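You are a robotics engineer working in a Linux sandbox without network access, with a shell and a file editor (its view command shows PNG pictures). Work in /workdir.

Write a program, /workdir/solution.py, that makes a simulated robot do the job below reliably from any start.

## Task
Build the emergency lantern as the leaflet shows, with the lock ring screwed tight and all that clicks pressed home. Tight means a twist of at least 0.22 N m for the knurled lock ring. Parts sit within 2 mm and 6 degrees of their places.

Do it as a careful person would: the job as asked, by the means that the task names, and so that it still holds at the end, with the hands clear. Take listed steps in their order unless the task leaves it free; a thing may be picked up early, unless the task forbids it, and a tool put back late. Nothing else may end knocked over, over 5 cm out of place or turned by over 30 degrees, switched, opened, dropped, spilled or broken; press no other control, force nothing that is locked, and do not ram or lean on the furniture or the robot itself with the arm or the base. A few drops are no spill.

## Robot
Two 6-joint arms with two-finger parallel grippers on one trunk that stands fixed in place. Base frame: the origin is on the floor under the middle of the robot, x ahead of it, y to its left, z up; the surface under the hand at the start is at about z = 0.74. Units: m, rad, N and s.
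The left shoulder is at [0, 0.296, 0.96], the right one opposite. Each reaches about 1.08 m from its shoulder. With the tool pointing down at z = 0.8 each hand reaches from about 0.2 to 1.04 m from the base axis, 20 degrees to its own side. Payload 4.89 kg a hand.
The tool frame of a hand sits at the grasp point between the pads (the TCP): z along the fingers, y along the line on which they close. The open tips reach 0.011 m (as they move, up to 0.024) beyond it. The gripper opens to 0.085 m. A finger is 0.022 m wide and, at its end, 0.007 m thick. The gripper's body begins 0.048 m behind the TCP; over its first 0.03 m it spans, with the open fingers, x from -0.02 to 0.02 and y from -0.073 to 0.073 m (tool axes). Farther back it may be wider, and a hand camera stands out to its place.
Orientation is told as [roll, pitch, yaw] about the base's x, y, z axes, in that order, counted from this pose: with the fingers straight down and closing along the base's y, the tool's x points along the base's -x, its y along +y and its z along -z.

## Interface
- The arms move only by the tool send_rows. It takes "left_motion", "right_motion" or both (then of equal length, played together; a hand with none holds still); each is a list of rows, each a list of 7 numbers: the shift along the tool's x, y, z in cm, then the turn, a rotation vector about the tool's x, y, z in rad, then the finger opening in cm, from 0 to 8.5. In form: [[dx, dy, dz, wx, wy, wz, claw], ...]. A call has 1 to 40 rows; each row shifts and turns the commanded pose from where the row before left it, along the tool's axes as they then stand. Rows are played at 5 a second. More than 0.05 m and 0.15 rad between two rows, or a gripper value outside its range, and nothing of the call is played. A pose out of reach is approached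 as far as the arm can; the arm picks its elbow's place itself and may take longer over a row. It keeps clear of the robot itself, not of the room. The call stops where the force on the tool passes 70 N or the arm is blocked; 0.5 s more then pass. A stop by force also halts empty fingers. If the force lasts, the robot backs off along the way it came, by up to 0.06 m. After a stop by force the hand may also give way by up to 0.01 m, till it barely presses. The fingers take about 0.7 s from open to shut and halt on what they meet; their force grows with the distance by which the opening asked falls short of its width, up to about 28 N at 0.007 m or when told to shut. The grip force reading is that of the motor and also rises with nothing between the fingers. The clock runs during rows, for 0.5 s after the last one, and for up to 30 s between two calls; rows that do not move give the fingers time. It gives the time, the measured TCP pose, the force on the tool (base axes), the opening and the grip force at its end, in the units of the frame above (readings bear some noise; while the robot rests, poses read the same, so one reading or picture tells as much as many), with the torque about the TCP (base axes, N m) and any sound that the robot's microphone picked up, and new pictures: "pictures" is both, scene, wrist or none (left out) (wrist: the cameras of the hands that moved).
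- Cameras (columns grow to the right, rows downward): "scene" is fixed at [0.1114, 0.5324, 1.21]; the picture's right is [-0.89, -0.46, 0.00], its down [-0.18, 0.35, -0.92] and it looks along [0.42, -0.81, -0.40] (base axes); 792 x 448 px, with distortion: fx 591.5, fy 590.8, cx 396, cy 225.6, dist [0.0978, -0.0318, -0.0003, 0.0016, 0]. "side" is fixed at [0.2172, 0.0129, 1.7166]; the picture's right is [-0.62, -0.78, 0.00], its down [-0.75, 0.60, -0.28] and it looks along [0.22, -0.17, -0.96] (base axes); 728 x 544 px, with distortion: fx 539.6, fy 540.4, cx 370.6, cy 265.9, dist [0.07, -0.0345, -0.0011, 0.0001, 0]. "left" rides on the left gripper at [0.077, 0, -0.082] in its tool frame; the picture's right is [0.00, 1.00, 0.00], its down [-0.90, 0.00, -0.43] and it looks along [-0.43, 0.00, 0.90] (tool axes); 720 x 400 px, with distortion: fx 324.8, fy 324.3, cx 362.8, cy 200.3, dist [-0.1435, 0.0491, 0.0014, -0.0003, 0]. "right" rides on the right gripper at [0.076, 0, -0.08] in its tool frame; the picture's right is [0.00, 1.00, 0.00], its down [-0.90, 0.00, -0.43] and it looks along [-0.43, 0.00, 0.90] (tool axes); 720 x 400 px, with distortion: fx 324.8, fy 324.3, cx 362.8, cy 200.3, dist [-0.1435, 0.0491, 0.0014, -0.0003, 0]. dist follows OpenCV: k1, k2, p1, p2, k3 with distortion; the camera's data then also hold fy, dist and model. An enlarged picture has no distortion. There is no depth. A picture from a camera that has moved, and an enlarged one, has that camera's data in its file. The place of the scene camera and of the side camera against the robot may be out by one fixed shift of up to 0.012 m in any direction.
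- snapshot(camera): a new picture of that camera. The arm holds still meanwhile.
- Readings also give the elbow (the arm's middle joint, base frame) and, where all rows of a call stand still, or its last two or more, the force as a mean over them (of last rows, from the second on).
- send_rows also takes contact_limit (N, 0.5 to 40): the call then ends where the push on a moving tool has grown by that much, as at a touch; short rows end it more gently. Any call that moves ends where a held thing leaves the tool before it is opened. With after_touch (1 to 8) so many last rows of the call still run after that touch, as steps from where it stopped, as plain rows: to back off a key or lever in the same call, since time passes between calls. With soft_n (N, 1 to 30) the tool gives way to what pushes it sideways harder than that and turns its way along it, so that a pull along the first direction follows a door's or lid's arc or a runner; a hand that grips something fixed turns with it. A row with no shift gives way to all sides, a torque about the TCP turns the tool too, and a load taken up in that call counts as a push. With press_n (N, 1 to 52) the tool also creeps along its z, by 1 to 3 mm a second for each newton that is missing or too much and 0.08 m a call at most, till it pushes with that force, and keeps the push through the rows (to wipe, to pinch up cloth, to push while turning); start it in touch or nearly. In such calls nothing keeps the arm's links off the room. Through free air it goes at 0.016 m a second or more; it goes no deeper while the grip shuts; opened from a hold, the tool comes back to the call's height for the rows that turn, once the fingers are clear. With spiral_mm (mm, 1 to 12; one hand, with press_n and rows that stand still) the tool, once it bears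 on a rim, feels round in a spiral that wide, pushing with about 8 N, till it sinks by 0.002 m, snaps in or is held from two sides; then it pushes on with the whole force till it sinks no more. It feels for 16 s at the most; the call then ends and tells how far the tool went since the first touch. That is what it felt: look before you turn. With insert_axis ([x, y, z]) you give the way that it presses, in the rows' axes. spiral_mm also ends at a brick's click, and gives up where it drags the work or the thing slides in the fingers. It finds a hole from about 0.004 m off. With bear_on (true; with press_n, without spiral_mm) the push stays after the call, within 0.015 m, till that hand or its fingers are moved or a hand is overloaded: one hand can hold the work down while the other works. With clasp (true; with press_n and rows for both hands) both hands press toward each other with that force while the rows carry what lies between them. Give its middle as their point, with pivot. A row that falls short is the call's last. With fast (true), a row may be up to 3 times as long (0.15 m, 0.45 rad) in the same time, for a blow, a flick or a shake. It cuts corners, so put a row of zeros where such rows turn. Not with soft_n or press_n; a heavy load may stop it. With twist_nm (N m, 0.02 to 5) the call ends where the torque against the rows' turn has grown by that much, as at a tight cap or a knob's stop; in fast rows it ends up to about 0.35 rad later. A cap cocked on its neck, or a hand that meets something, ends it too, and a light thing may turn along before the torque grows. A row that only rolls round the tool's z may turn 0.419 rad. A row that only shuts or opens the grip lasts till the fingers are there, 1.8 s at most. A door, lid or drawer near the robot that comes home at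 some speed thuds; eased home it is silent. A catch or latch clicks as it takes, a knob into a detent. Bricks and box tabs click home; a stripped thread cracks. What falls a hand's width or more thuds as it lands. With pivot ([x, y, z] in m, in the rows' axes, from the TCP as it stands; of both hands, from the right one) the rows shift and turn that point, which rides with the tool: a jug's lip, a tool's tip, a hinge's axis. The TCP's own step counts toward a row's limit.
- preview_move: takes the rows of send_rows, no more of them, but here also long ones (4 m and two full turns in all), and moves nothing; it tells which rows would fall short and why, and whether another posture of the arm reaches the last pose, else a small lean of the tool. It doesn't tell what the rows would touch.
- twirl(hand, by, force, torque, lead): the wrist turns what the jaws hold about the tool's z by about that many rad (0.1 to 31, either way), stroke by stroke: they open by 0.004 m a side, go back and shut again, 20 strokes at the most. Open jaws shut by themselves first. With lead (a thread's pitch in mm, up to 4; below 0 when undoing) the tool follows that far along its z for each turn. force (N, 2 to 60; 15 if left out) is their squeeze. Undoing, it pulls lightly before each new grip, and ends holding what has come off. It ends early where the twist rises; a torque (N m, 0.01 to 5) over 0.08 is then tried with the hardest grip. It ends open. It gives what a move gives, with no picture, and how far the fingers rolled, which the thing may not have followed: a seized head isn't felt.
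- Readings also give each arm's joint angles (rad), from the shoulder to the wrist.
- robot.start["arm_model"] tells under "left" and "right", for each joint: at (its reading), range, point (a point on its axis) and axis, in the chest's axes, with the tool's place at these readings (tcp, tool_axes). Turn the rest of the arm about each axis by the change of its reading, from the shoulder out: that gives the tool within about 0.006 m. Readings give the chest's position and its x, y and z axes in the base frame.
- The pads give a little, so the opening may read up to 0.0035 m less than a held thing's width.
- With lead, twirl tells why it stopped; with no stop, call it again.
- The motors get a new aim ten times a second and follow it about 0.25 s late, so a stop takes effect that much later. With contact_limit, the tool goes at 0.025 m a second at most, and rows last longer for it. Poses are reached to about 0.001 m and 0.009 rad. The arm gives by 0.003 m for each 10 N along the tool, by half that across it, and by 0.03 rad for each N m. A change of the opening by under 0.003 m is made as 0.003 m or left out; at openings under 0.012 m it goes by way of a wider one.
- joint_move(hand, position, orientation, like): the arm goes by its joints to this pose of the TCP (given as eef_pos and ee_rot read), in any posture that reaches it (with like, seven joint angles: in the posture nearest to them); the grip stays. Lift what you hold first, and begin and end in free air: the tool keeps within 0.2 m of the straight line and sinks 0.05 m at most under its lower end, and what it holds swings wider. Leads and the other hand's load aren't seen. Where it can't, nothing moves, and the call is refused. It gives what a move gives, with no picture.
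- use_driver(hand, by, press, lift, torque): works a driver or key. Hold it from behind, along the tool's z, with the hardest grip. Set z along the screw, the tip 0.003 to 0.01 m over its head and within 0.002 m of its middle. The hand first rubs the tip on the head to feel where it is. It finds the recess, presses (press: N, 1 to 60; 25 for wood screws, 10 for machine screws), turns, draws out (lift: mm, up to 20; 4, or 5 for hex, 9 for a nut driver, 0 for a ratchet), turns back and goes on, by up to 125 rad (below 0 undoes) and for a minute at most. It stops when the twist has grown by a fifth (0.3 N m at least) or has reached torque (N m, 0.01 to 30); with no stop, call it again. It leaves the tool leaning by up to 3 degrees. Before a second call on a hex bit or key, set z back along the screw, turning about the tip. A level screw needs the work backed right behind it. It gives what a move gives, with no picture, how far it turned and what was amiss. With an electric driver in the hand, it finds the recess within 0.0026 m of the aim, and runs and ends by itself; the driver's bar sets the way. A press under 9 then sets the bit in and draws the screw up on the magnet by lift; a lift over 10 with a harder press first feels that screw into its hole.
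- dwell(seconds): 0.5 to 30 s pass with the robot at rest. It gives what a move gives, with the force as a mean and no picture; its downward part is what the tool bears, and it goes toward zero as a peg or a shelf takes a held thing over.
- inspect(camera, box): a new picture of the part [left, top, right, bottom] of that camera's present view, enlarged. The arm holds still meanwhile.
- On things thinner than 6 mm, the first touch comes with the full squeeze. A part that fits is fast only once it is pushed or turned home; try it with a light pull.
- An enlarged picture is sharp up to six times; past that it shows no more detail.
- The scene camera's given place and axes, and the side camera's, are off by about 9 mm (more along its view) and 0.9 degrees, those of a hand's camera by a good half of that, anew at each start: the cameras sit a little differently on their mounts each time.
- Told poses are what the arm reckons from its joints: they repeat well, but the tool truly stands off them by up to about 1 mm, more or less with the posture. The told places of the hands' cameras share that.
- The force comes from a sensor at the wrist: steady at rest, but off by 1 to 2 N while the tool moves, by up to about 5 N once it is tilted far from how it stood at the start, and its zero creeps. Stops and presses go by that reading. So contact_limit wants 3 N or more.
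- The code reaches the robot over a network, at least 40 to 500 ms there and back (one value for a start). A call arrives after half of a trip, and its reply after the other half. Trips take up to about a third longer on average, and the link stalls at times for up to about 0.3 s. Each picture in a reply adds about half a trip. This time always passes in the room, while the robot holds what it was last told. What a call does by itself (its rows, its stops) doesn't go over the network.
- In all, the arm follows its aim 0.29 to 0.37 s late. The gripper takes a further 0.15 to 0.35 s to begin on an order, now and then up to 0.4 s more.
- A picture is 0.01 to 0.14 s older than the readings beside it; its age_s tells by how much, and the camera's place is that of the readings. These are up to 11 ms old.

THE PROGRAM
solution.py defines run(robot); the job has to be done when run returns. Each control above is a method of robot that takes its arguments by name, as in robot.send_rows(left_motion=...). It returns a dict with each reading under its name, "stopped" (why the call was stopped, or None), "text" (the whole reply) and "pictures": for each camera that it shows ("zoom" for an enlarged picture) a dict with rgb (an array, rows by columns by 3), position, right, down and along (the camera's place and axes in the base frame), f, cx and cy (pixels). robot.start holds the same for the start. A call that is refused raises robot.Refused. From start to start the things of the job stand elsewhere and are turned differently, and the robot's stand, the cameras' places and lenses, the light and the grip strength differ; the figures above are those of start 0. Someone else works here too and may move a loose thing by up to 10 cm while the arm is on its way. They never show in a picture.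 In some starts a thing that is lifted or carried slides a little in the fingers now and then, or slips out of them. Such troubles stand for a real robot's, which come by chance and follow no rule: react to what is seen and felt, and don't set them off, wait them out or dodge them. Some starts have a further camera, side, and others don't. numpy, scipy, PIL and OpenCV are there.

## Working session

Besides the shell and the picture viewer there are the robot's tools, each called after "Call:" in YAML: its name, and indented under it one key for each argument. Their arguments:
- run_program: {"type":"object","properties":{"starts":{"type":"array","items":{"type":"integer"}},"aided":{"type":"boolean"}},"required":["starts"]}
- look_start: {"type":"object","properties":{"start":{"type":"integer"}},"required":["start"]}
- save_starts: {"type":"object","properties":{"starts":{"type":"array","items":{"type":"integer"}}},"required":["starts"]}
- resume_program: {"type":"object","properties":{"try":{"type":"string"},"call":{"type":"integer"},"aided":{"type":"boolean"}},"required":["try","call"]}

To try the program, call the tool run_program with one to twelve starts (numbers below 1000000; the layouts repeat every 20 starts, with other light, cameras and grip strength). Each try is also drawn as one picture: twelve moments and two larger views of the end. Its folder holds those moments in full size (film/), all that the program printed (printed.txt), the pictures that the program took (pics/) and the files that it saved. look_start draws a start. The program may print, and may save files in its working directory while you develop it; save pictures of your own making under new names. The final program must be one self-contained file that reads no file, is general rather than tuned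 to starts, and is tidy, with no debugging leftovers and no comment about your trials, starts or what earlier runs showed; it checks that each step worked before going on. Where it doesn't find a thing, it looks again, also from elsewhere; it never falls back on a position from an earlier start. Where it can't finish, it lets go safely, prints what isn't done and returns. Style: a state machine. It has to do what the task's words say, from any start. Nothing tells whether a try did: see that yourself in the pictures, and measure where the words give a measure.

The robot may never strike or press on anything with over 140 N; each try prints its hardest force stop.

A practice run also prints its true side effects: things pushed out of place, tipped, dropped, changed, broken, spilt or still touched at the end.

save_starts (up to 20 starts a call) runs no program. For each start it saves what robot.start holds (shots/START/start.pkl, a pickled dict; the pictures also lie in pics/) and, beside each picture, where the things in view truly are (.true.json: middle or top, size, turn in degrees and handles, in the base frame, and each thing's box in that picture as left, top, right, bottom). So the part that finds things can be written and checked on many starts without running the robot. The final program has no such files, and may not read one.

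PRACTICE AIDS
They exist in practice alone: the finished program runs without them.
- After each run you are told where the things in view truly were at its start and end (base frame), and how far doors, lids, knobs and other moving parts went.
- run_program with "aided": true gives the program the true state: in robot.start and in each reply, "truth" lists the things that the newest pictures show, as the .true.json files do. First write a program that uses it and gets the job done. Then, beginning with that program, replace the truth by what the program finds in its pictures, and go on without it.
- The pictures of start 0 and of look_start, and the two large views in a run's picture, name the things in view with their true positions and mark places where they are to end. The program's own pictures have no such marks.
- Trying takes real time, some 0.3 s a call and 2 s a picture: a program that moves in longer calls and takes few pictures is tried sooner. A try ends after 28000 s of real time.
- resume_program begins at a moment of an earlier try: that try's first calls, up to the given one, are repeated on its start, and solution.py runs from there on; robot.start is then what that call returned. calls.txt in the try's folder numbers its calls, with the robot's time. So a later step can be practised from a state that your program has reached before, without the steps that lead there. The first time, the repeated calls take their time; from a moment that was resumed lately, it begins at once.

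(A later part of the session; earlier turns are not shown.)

```bash
cd /workdir && ls -la . src dev runs && cat src/a_geometry.py
```

```text
.:
total 60
drwxr-xr-x  8 agent agent  4096 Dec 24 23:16 .
drwxr-xr-x 22 root  root   4096 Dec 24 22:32 ..
drwxr-xr-x  2 agent agent  4096 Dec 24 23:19 dev
drwxr-xr-x  2 agent agent  4096 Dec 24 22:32 pics
drwxr-xr-x 26 agent agent  4096 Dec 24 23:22 runs
drwxr-xr-x 22 agent agent  4096 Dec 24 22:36 shots
-rw-r--r--  1 agent agent 21058 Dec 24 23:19 solution.py
drwxr-xr-x  2 agent agent  4096 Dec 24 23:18 src
drwxr-xr-x  3 agent agent  4096 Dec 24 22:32 start0

dev:
total 56
drwxr-xr-x 2 agent agent 4096 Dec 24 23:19 .
drwxr-xr-x 8 agent agent 4096 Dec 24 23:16 ..
-rw-r--r-- 1 agent agent 3312 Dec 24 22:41 base.py
-rw-r--r-- 1 agent agent 1729 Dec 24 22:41 e1.py
-rw-r--r-- 1 agent agent 3404 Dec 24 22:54 e2.py
-rw-r--r-- 1 agent agent 1212 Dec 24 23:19 e3.py
-rw-r--r-- 1 agent agent 6815 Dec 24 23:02 geo.py
-rw-r--r-- 1 agent agent 6167 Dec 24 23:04 models.py
-rw-r--r-- 1 agent agent  671 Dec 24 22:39 mont.py
-rw-r--r-- 1 agent agent 6056 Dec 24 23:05 shapefit.py
-rw-r--r-- 1 agent agent  709 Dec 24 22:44 tagm.py

runs:
total 104
drwxr-xr-x 26 agent agent 4096 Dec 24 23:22 .
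drwxr-xr-x  8 agent agent 4096 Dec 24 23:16 ..
drwxr-xr-x  4 agent agent 4096 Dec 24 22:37 002_start0
drwxr-xr-x  4 agent agent 4096 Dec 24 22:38 003_start0
drwxr-xr-x  4 agent agent 4096 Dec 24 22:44 004_start0
drwxr-xr-x  4 agent agent 4096 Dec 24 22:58 005_start3
drwxr-xr-x  4 agent agent 4096 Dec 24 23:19 006_start100
drwxr-xr-x  4 agent agent 4096 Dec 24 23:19 006_start101
drwxr-xr-x  4 agent agent 4096 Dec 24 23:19 006_start102
drwxr-xr-x  4 agent agent 4096 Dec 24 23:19 006_start103
drwxr-xr-x  4 agent agent 4096 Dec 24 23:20 007_start104
drwxr-xr-x  4 agent agent 4096 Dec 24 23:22 007_start105
drwxr-xr-x  4 agent agent 4096 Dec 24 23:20 007_start106
drwxr-xr-x  4 agent agent 4096 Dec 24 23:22 007_start107
drwxr-xr-x  4 agent agent 4096 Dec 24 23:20 007_start108
drwxr-xr-x  4 agent agent 4096 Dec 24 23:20 007_start109
drwxr-xr-x  4 agent agent 4096 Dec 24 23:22 007_start110
drwxr-xr-x  4 agent agent 4096 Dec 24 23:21 007_start111
drwxr-xr-x  4 agent agent 4096 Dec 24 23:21 007_start112
drwxr-xr-x  4 agent agent 4096 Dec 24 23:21 007_start113
drwxr-xr-x  4 agent agent 4096 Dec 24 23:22 007_start114
drwxr-xr-x  4 agent agent 4096 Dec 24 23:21 007_start115
drwxr-xr-x  4 agent agent 4096 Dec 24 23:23 008_start116
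drwxr-xr-x  4 agent agent 4096 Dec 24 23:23 008_start117
drwxr-xr-x  4 agent agent 4096 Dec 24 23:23 008_start118
drwxr-xr-x  4 agent agent 4096 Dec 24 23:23 008_start119

src:
total 32
drwxr-xr-x 2 agent agent 4096 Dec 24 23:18 .
drwxr-xr-x 8 agent agent 4096 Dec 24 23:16 ..
-rw-r--r-- 1 agent agent 7326 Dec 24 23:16 a_geometry.py
-rw-r--r-- 1 agent agent 5568 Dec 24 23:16 b_shapes.py
-rw-r--r-- 1 agent agent 6846 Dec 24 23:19 d_arm.py
"""Builds the emergency lantern of the leaflet.

The hand cameras are calibrated on the finger pads, the parts are found by fitting their
shapes to the pictures, and each part is taken with a grip that also suits its seat.
Lengths are metres, except in the shape and grip tables, which are millimetres.
"""
from collections import Counter
from dataclasses import dataclass
from functools import cached_property, lru_cache

import cv2
import numpy as np
from scipy.spatial.transform import Rotation

MM = 1e-3
UP = np.array([0., 0., 1.])
TOOL_DOWN = np.diag([-1., 1., -1.])
TABLE = 0.74
BOARD_TOP = TABLE + 6 * MM


class Trouble(Exception):
    """A step did not work; the state machine decides how to go on."""


# ---------------------------------------------------------------- poses

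def turn(vector):
    return cv2.Rodrigues(np.asarray(vector, float))[0]


def turn_vector(R):
    return Rotation.from_matrix(R).as_rotvec()


def pose(position=(0, 0, 0), R=np.eye(3)):
    T = np.eye(4)
    T[:3, :3], T[:3, 3] = R, position
    return T


def spin(angle):
    return pose(R=turn([0, 0, angle]))


def raised(T, height):
    return pose(height * UP) @ T


def inverse(T):
    return pose(-T[:3, :3].T @ T[:3, 3], T[:3, :3].T)


def apply(T, points):
    return np.asarray(points) @ T[:3, :3].T + T[:3, 3]


def norm(v):
    return np.linalg.norm(v, axis=-1)


def unit(v):
    return v / np.maximum(norm(v), 1e-12)[..., None]


def swing(a, b):
    """The shortest turn that takes the unit vector a to b, as a rotation vector."""
    axis = np.cross(a, b)
    if norm(axis) < 1e-9:
        return np.zeros(3) if np.dot(a, b) > 0 else np.pi * unit(np.cross(a, np.roll(a, 1) + [0, 1e-3, 0]))
    return unit(axis) * np.arctan2(norm(axis), np.dot(a, b))


def lean_and_yaw(R):
    """Splits R into a lean of its z axis and a yaw: R = turn(lean) @ turn(yaw * UP)."""
    lean = swing(UP, R[:, 2])
    level = turn(-lean) @ R
    return lean, np.arctan2(level[1, 0], level[0, 0])


def wrapped(angle):
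    return (angle + np.pi) % (2 * np.pi) - np.pi


def apart(A, B):
    """The distance and the angle between two poses."""
    return norm(A[:3, 3] - B[:3, 3]), norm(turn_vector(A[:3, :3].T @ B[:3, :3]))


# ---------------------------------------------------------------- meshes

def rect(width, depth, radius=0, x=0, y=0):
    corners = []
    for k, (sx, sy) in enumerate(((1, 1), (-1, 1), (-1, -1), (1, -1))):
        for a in (np.linspace(0, np.pi / 2, 6) + k * np.pi / 2 if radius else [0]):
            corners.append((x + sx * (width / 2 - radius) + radius * np.cos(a),
                            y + sy * (depth / 2 - radius) + radius * np.sin(a)))
    return np.array(corners)


def circle(radius, x=0, y=0, n=32):
    a = np.arange(n) * 2 * np.pi / n
    return np.stack([x + radius * np.cos(a), y + radius * np.sin(a)], 1)


def loft(*levels, capped=True):
    """A solid through a list of (outline, height)."""
    rings = [np.column_stack([outline, np.broadcast_to(z, len(outline))]) for outline, z in levels]
    if capped:
        first, last = (np.broadcast_to(r.mean(0), r.shape) for r in (rings[0], rings[-1]))
        rings = [first] + rings + [last]
    return np.array(rings)


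def box(width, depth, bottom, top, x=0, y=0, radius=0):
    outline = rect(width, depth, radius, x, y)
    return loft((outline, bottom), (outline, top))


def lathe(*profile, x=0, y=0, n=32, capped=True):
    return loft(*[(circle(r, x, y, n), z) for r, z in profile], capped=capped)


def socket(outer, inner, bottom, top, floor, x=0, y=0, lead=1.2):
    wall, hole = rect(*outer, 0, x, y), rect(*inner, 0, x, y)
    mouth = rect(inner[0] + 2 * lead, inner[1] + 2 * lead, 0, x, y)
    return loft((wall, bottom), (wall, top), (mouth, top), (hole, top - lead), (hole, floor))


def facing(solid):
    """Lays a solid down so that its height points to the front (-y) and its y points up."""
    return np.stack([solid[..., 0], -solid[..., 2], solid[..., 1]], -1)


class Mesh:
    """Solids (in millimetres), each with the tone that it shows in a picture."""

    def __init__(self, solids):
        points, quads, edges, sides, owner = [], [], [], [], []
        for k, (solid, _) in enumerate(solids):
            levels, around, _ = solid.shape
            v = np.arange(levels * around).reshape(levels, around) + sum(map(len, points))
            w = np.roll(v, -1, 1)
            f = np.arange((levels - 1) * around).reshape(-1, around) + len(owner)
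            quads.append(np.stack([v[:-1], w[:-1], w[1:], v[1:]], -1).reshape(-1, 4))
            edges += [np.stack([v[:-1], w[:-1]], -1), np.stack([v[:-1], v[1:]], -1)]
            sides += [np.stack([f, np.roll(f, 1, 0)], -1), np.stack([np.roll(f, 1, 1), f], -1)]
            points.append(solid.reshape(-1, 3) * MM)
            owner += [k] * f.size
        self.tones = [tone for _, tone in solids]
        self.owner = np.array(owner)
        self.points, self.quads = np.vstack(points), np.vstack(quads)
        corners = self.points[self.quads]
        cross = np.cross(corners[:, 2] - corners[:, 0], corners[:, 3] - corners[:, 1])
        self.areas, self.normals, self.centres = norm(cross) / 2, unit(cross), corners.mean(1)
        edges, sides = (np.vstack([a.reshape(-1, 2) for a in group]) for group in (edges, sides))
        bend = (self.normals[sides[:, 0]] * self.normals[sides[:, 1]]).sum(1)
        real = (norm(self.points[edges[:, 0]] - self.points[edges[:, 1]]) > 2e-5) & (bend < 0.9999)
        self.edges, self.sides, self.sharp = edges[real], sides[real], bend[real] < 0.85
        halves = np.vstack([self.quads[:, [0, 1, 2]], self.quads[:, [0, 2, 3]]])
        a, b, c = self.points[halves.T]
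        real = norm(np.cross(b - a, c - a)) > 1e-8
        self.triangles, self.triangle_face = halves[real], np.tile(np.arange(len(self.quads)), 2)[real]
        self.middle = (self.points.min(0) + self.points.max(0)) / 2
        self.radius = norm(self.points - self.middle).max()

    def fronts(self, eye):
        return ((eye - self.centres) * self.normals).sum(1) > 0

    @lru_cache(None)
    def cloud(self, spacing=3 * MM):
        """Points all over the surface, edges and corners included."""
        found = []
        for a, b, c, d in self.points[self.quads]:
            s, t = (np.linspace(0, 1, int(np.ceil(max(norm(p), norm(q)) / spacing)) + 1)
                    for p, q in ((b - a, c - d), (d - a, c - b)))
            s, t = s[:, None, None], t[:, None]
            found.append(((a + (b - a) * s) * (1 - t) + (d + (c - d) * s) * t).reshape(-1, 3))
        found = np.vstack(found)
        return found[np.unique(np.round(found / spacing * 2.5), axis=0, return_index=True)[1]]

    @cached_property
    def spots(self):
        """Points inside the faces that have a known tone, and the face of each."""
        weight = self.areas / np.sqrt(np.bincount(self.owner, self.areas))[self.owner]
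        weight = np.cumsum(weight * np.array([tone is not None for tone in self.tones])[self.owner])
        k = np.arange(360 if weight[-1] else 0)
        face = np.searchsorted(weight, (k + 0.5) / 360 * weight[-1])
        s, t = (0.12 + 0.76 * (k[:, None] * step % 1) for step in (0.7549, 0.5698))
        a, b, c, d = self.points[self.quads[face].T]
        return (a + (b - a) * s) * (1 - t) + (d + (c - d) * s) * t, face
```

```bash
cd /workdir && cat src/b_shapes.py src/d_arm.py
```

```text
# ---------------------------------------------------------------- shapes
# A part's frame is that of its seat: x along the lantern toward the relay, y to the back, z up.

def chassis_shape():
    step = rect(131.8, 51.6, 6.6)
    solids = [box(138, 58, 0, 7.5, radius=9.7),
              loft((step, 7.5), (step, 11.4), (rect(128.7, 48.5, 5.1), 13)),
              socket((57.4, 25.4), (53, 21), 13, 22.9, 13.1, -26.1, 11),
              socket((34.9, 30.8), (28.8, 24.8), 13, 29.9, 25, 36.1, 7)]
    solids += [box(6.5, 8.2, 13, 31, x, -8) for x in (-51.4, -0.8)]
    return [(solid, 'dark') for solid in solids]


def battery_shape():
    return [(box(51.8, 19.7, 0, 35.8), 'blue'), (facing(box(41.6, 20, 9.85, 9.9, 0, 21)), 'label')]


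def card_shape():
    solids = [(box(50, 1.6, 0, 42), 'red'), (facing(box(11.8, 9.8, 0.8, 3, -12, 30)), 'dark'),
              (facing(box(11.3, 10.8, 0.8, 5.3, 11.5, 28.5, 1.5)), 'dark')]
    return solids + [(facing(lathe((3.1, 0.8), (3.1, 5), x=x, y=16.7, n=12)), None) for x in (-7, 1)]


def blade(width, length, x, y):
    full = rect(0.8, width, 0, x, y)
    return loft((rect(0.8, width - 3, 0, x, y), -length), (full, 1.5 - length), (full, 0)), None


def relay_shape():
    return [(box(27.8, 23.7, 0, 26), 'dark')] + [blade(6.3, 12, x, y) for x in (-7.5, 7.5) for y in (-6, 6)]


def shell_shape():
    def wall(width, depth, radius):
        outline = rect(width, depth, radius)
        slots = [(x + dx, -depth / 2) for x in (-30.15, 30.15) for dx in (-14.5, -13.21, -13.2, 13.2, 13.21, 14.5)]
        return np.vstack([outline[:18], slots, outline[18:]])
    top = np.r_[[57.8] * 18, [57.8, 56.5, 27.7, 27.7, 56.5, 57.8] * 2, [57.8] * 6]
    outer, inner = wall(138.2, 58, 9.8), wall(132.4, 52.2, 6.9)
    return [(loft((inner, 0), (outer, 0), (outer, top), (inner, top), (inner, 0), capped=False), 'green')]


def panel_shape(*rounds):
    solids = [(box(31, 1.85, 0, 32, 0, y), 'dark') for y in (-2.68, 2.68)] + [(box(25.2, 3.5, 2.2, 31.95), 'dark')]
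    return solids + [(facing(lathe((r, a), (r, b), y=16, n=20)), tone) for r, a, b, tone in rounds]


def deck_shape():
    collar = lathe((25.2, 7.9), (25.2, 16.4), (24.5, 17), (23.9, 15), (18.8, 15), (17.5, 13.7), (17.5, 8))
    solids = [(box(138, 58, 0, 7.9, radius=9.5), 'green'), (collar, 'green'),
              (socket((13.8, 34.2), (9.5, 29.9), 7.9, 27.2, 22.2, -43.35), 'dark'),
              (lathe((3, 10.3), (3, 18.4), (2, 19.4), x=42.25, n=12), None),
              (lathe((5.2, 7.9), (5.2, 10.1), x=42.25, n=6), None)]
    return solids + [(socket((13.4, 17.6), (8.6, 12.6), 7.9, 17.9, 8.1, x), 'green') for x in (-61.4, 61.4)]


def diode_shape():
    return [(lathe((17.1, 0), (17.1, 18)), 'grey'), (lathe((9.1, 18), (9.1, 22.8), (7.9, 24), n=24), 'grey'),
            (lathe((5.5, 24), (5.2, 24.6), (3, 25.3), n=16), 'yellow')]


def reflector_shape():
    return [(lathe((9.75, 0), (18.05, 0), (18.05, 18), (16.9, 18), (9.75, 7.4), (9.75, 0), capped=False), None)]


def dome_shape():
    a = np.linspace(0, np.pi / 2, 7)
    shoulder = zip(13 + 8.4 * np.cos(a), 46.4 + 7.5 * np.sin(a))
    return [(lathe((23.4, 0), (23.4, 2.5), (21.4, 2.5), *shoulder), 'white')]


def ring_shape():
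    profile = (26.3, 0), (29, 0), (29, 12), (28, 13), (21.9, 13), (21.9, 11.5), (26.3, 11.5), (26.3, 0)
    return [(lathe(*profile, capped=False), 'dark')]


def fuse_shape():
    return [(box(8.6, 29.1, 0, 21.4), 'yellow')] + [blade(8.25, 12.9, 0, y) for y in (-8.15, 8.15)]


def knob_shape():
    return [(lathe((8.95, 0), (8.95, 14), (8, 15), n=24), 'orange')]


def handle_shape():
    solids = [box(7.6, 11.4, 0, 85.9, x) for x in (-61.4, 61.4)]
    solids += [facing(box(130.3, 10, -5.9, 5.9, 0, 90.7)), facing(box(69.5, 11.6, -6.7, 6.7, 0, 90.7))]
    return [(solid, 'dark') for solid in solids]


def tip_of(opening):
    """How far the finger tips stand out beyond the TCP."""
    return np.sqrt(0.0575 ** 2 - (opening / 2 - 0.0057) ** 2) - 0.0335


def pads_shape():
    """The finger pads of the wide open gripper, in the tool's frame."""
    tip, length = tip_of(0.0851) / MM, 37.6
    outline = np.vstack([rect(22, 2 * length, 4.3, 0, tip - length)[:12], [(-11, tip - length), (11, tip - length)]])
    layers = (43.05, 44.55), (44.55, 49.7), (-44.55, -43.05), (-49.7, -44.55)
    return [(facing(loft((outline, a), (outline, b))), None) for a, b in layers]


@lru_cache(None)
def gripper_mesh(opening_mm):
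    """The gripper as blocks in the tool's frame."""
    def link(a, b, half_width, half_thickness):
        along = unit(np.subtract(b, a))
        across = np.array([-along[1], along[0]]) * half_thickness
        a, b = a - 0.7 * half_thickness * along, b + 0.7 * half_thickness * along
        outline = np.array([a - across, b - across, b + across, a + across])
        return loft((outline, -half_width), (outline, half_width))[..., [2, 0, 1]]
    y, tip, share = opening_mm / 2, tip_of(opening_mm * MM) / MM, opening_mm / 85
    knuckle, heel, crank = (y + 8, tip - 42), (y + 27, tip - 49), (55 + 13 * share, -62 - 24 * share)
    finger = [box(22, 7.5, tip - 38, tip, 0, y + 3.75), box(22, 6, tip - 38, tip - 6, 0, y + 10.5),
              link(knuckle, heel, 14, 6.5), link((11, -77), knuckle, 19.5, 6), link(heel, crank, 13, 6.5)]
    body = [loft((rect(40, 84), -102), (rect(40, 84), -78), (rect(40, 42), -48)),
            lathe((39, -150), (39, -101), n=12), box(60, 34, -128, -82, 68), box(26, 36, -121, -82, -44)]
    return Mesh([(solid, None) for solid in finger + [solid * [-1, -1, 1] for solid in finger] + body])


# ---------------------------------------------------------------- arms

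WIDE_OPEN = 85 * MM
NOMINAL_MOUNT = pose([0.0768, 0, -0.081], turn([0, -0.4467, 0]) @ turn([0, 0, np.pi / 2]))


class Link:
    """The connection to the robot; it keeps the newest reply."""

    def __init__(self, robot):
        self.robot, self.reply = robot, robot.start

    def call(self, control, **arguments):
        try:
            self.reply = {**self.reply, **getattr(self.robot, control)(**arguments)}
        except self.robot.Refused as refusal:
            raise Trouble(f'{control} was refused: {refusal}') from refusal
        return self.reply


class Arm:
    UPPER, FORE, OFFSET, WRIST, HAND = 0.425, 0.392, 0.134, 0.1, 0.242

    def __init__(self, link, name):
        start = link.robot.start
        model = start['arm_model'][name]
        self.link, self.name, self.side = link, name, 1 if name == 'left' else -1
        self.base = np.add(start['chest position'], model['point'][0])
        self.limits = np.delete(np.array(model['range']), 2, 0) + [0.15, -0.15]
        self.lens = start['pictures'][name]
        self.mount = NOMINAL_MOUNT
        self.opening = WIDE_OPEN

    def reading(self, key):
        return np.array(self.link.reply[f'{self.name}_{key}'])

    @property
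    def tool(self):
        return pose(self.reading('eef_pos'), Rotation.from_euler('xyz', self.reading('ee_rot')).as_matrix() @ TOOL_DOWN)

    @property
    def width(self):
        return float(self.reading('width'))

    def posture(self, tools):
        """For tool poses (..., 4, 4): the joint angles, whether they are in range, and points along the links."""
        x, z = tools[..., :3, 0], tools[..., :3, 2]
        centre = tools[..., :3, 3] - self.HAND * z
        out = centre - self.base
        radius = np.maximum(norm(out[..., :2]), 1.01 * self.OFFSET)
        heading = np.arctan2(out[..., 1], out[..., 0]) + self.side * np.arcsin(self.OFFSET / radius)
        ahead = np.stack([np.cos(heading), np.sin(heading), 0 * heading], -1)
        left = np.cross(UP, ahead)
        wrist_axis = unit(np.cross(z, left))
        wrist = centre - self.WRIST * wrist_axis
        reach, height = ((wrist - self.base) * ahead).sum(-1), wrist[..., 2] - self.base[2]
        elbow = np.arccos(np.clip((reach ** 2 + height ** 2 - self.UPPER ** 2 - self.FORE ** 2)
                                  / (2 * self.UPPER * self.FORE), -1, 1))
        shoulder = np.arctan2(reach, height) - np.arctan2(self.FORE * np.sin(elbow), self.UPPER + self.FORE * np.cos(elbow))
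        pitch = shoulder + elbow + np.arctan2(wrist_axis[..., 2], (wrist_axis * ahead).sum(-1))
        bend = np.arccos(np.clip(-self.side * (z * left).sum(-1), -1, 1))
        roll = self.side * np.arctan2((np.cross(wrist_axis, x) * z).sum(-1), -(wrist_axis * x).sum(-1))
        angles = np.stack([-self.side * heading, shoulder, elbow, pitch, bend, roll], -1)
        fine = ((angles > self.limits[:, 0]) & (angles < self.limits[:, 1])).all(-1) & (elbow > 0.3) & (abs(bend - np.pi / 2) < 1.1)
        outward = self.side * left
        joint = self.base + self.UPPER * (np.sin(shoulder)[..., None] * ahead + np.cos(shoulder)[..., None] * UP)
        housing = wrist + self.OFFSET * outward
        links = [joint + 0.015 * outward, (joint + housing) / 2, housing + 0.015 * outward, (housing + wrist) / 2,
                 wrist - 0.012 * wrist_axis, (wrist + centre) / 2, centre - 0.012 * z, centre + 0.06 * z]
        return angles, fine, np.stack(links, -2)

    def line(self, start, goal, step=0.045, angle=0.14):
        """Poses from start (left out) to goal, turning the way round that the last joint allows."""
        (lean_a, yaw_a), (lean_b, yaw_b) = (lean_and_yaw(T[:3, :3] @ TOOL_DOWN) for T in (start, goal))
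        change = np.diff(self.posture(np.array([start, goal]))[0], axis=0)[0]
        by_joints = self.side * (change[5] - change[0])
        yaw = by_joints + wrapped(yaw_b - yaw_a - by_joints)
        shift = goal[:3, 3] - start[:3, 3]
        count = int(np.ceil(max(norm(shift) / step, (norm(lean_b - lean_a) + abs(yaw)) / angle, 1e-6)))
        shares = (np.r_[0.5:count, count] if count > 2 else np.arange(1, count + 1)) / count
        return [pose(start[:3, 3] + s * shift, turn(lean_a + s * (lean_b - lean_a)) @ turn([0, 0, yaw_a + s * yaw]) @ TOOL_DOWN)
                for s in shares]

    def send(self, rows, **options):
        """Plays rows of (shift, turn) with the present opening; returns why they were stopped, if they were."""
        rows = [[*(100 * float(v) for v in row[:3]), *map(float, row[3:]), 100 * self.opening] for row in rows]
        for k in range(0, len(rows), 40):
            if self.link.call('send_rows', **{f'{self.name}_motion': rows[k:k + 40]}, **options)['stopped']:
                break
        return self.link.reply['stopped']

    def follow(self, poses, settle=0, **options):
        steps = [inverse(a) @ b for a, b in zip([self.tool] + poses, poses)]
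        return self.send([[*T[:3, 3], *turn_vector(T[:3, :3])] for T in steps] + [np.zeros(6)] * settle, **options)

    def glide(self, *goals, step=0.045, settle=2):
        """Moves through free air along straight lines."""
        poses = []
        for goal in goals:
            poses += self.line(poses[-1] if poses else self.tool, goal, step)
        stopped = self.follow(poses, settle)
        if stopped:
            raise Trouble(stopped)

    def set_opening(self, opening):
        self.opening = float(np.clip(opening, 0, WIDE_OPEN))
        return self.send([np.zeros(6)] * 2)

    def picture(self, centre=None, size=None, box=None):
        """An enlarged picture about `size` high round a point, or of a box of the plain picture."""
        lens = self.lens
        if box is None:
            point = apply(inverse(self.tool @ self.mount), centre)
            depth = max(point[2], 0.05)
            middle = cv2.projectPoints(np.array([[*point[:2], depth]]), np.zeros(3), np.zeros(3),
                                       np.array([[lens['f'], 0, lens['cx']], [0, lens['f'], lens['cy']], [0, 0, 1]]),
                                       np.array(lens['dist']))[0].ravel()
            whole = np.array(lens['rgb'].shape[1::-1])
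            half = whole / 2 * np.clip(size * lens['f'] / depth / whole[1], 1 / 6, 1)
            middle = np.clip(middle, half, whole - half)
            box = [*(middle - half), *(middle + half)]
        for _ in range(3):
            before = self.tool
            shot = self.link.call('inspect', camera=self.name, box=[int(round(v)) for v in box])['pictures']['zoom']
            distance, angle = apart(before, self.tool)
            if distance < 0.25 * MM and angle < 0.0021:
                break
        return View(shot['rgb'], shot['f'], (shot['cx'], shot['cy']), self.tool, self.mount, self.width)
```

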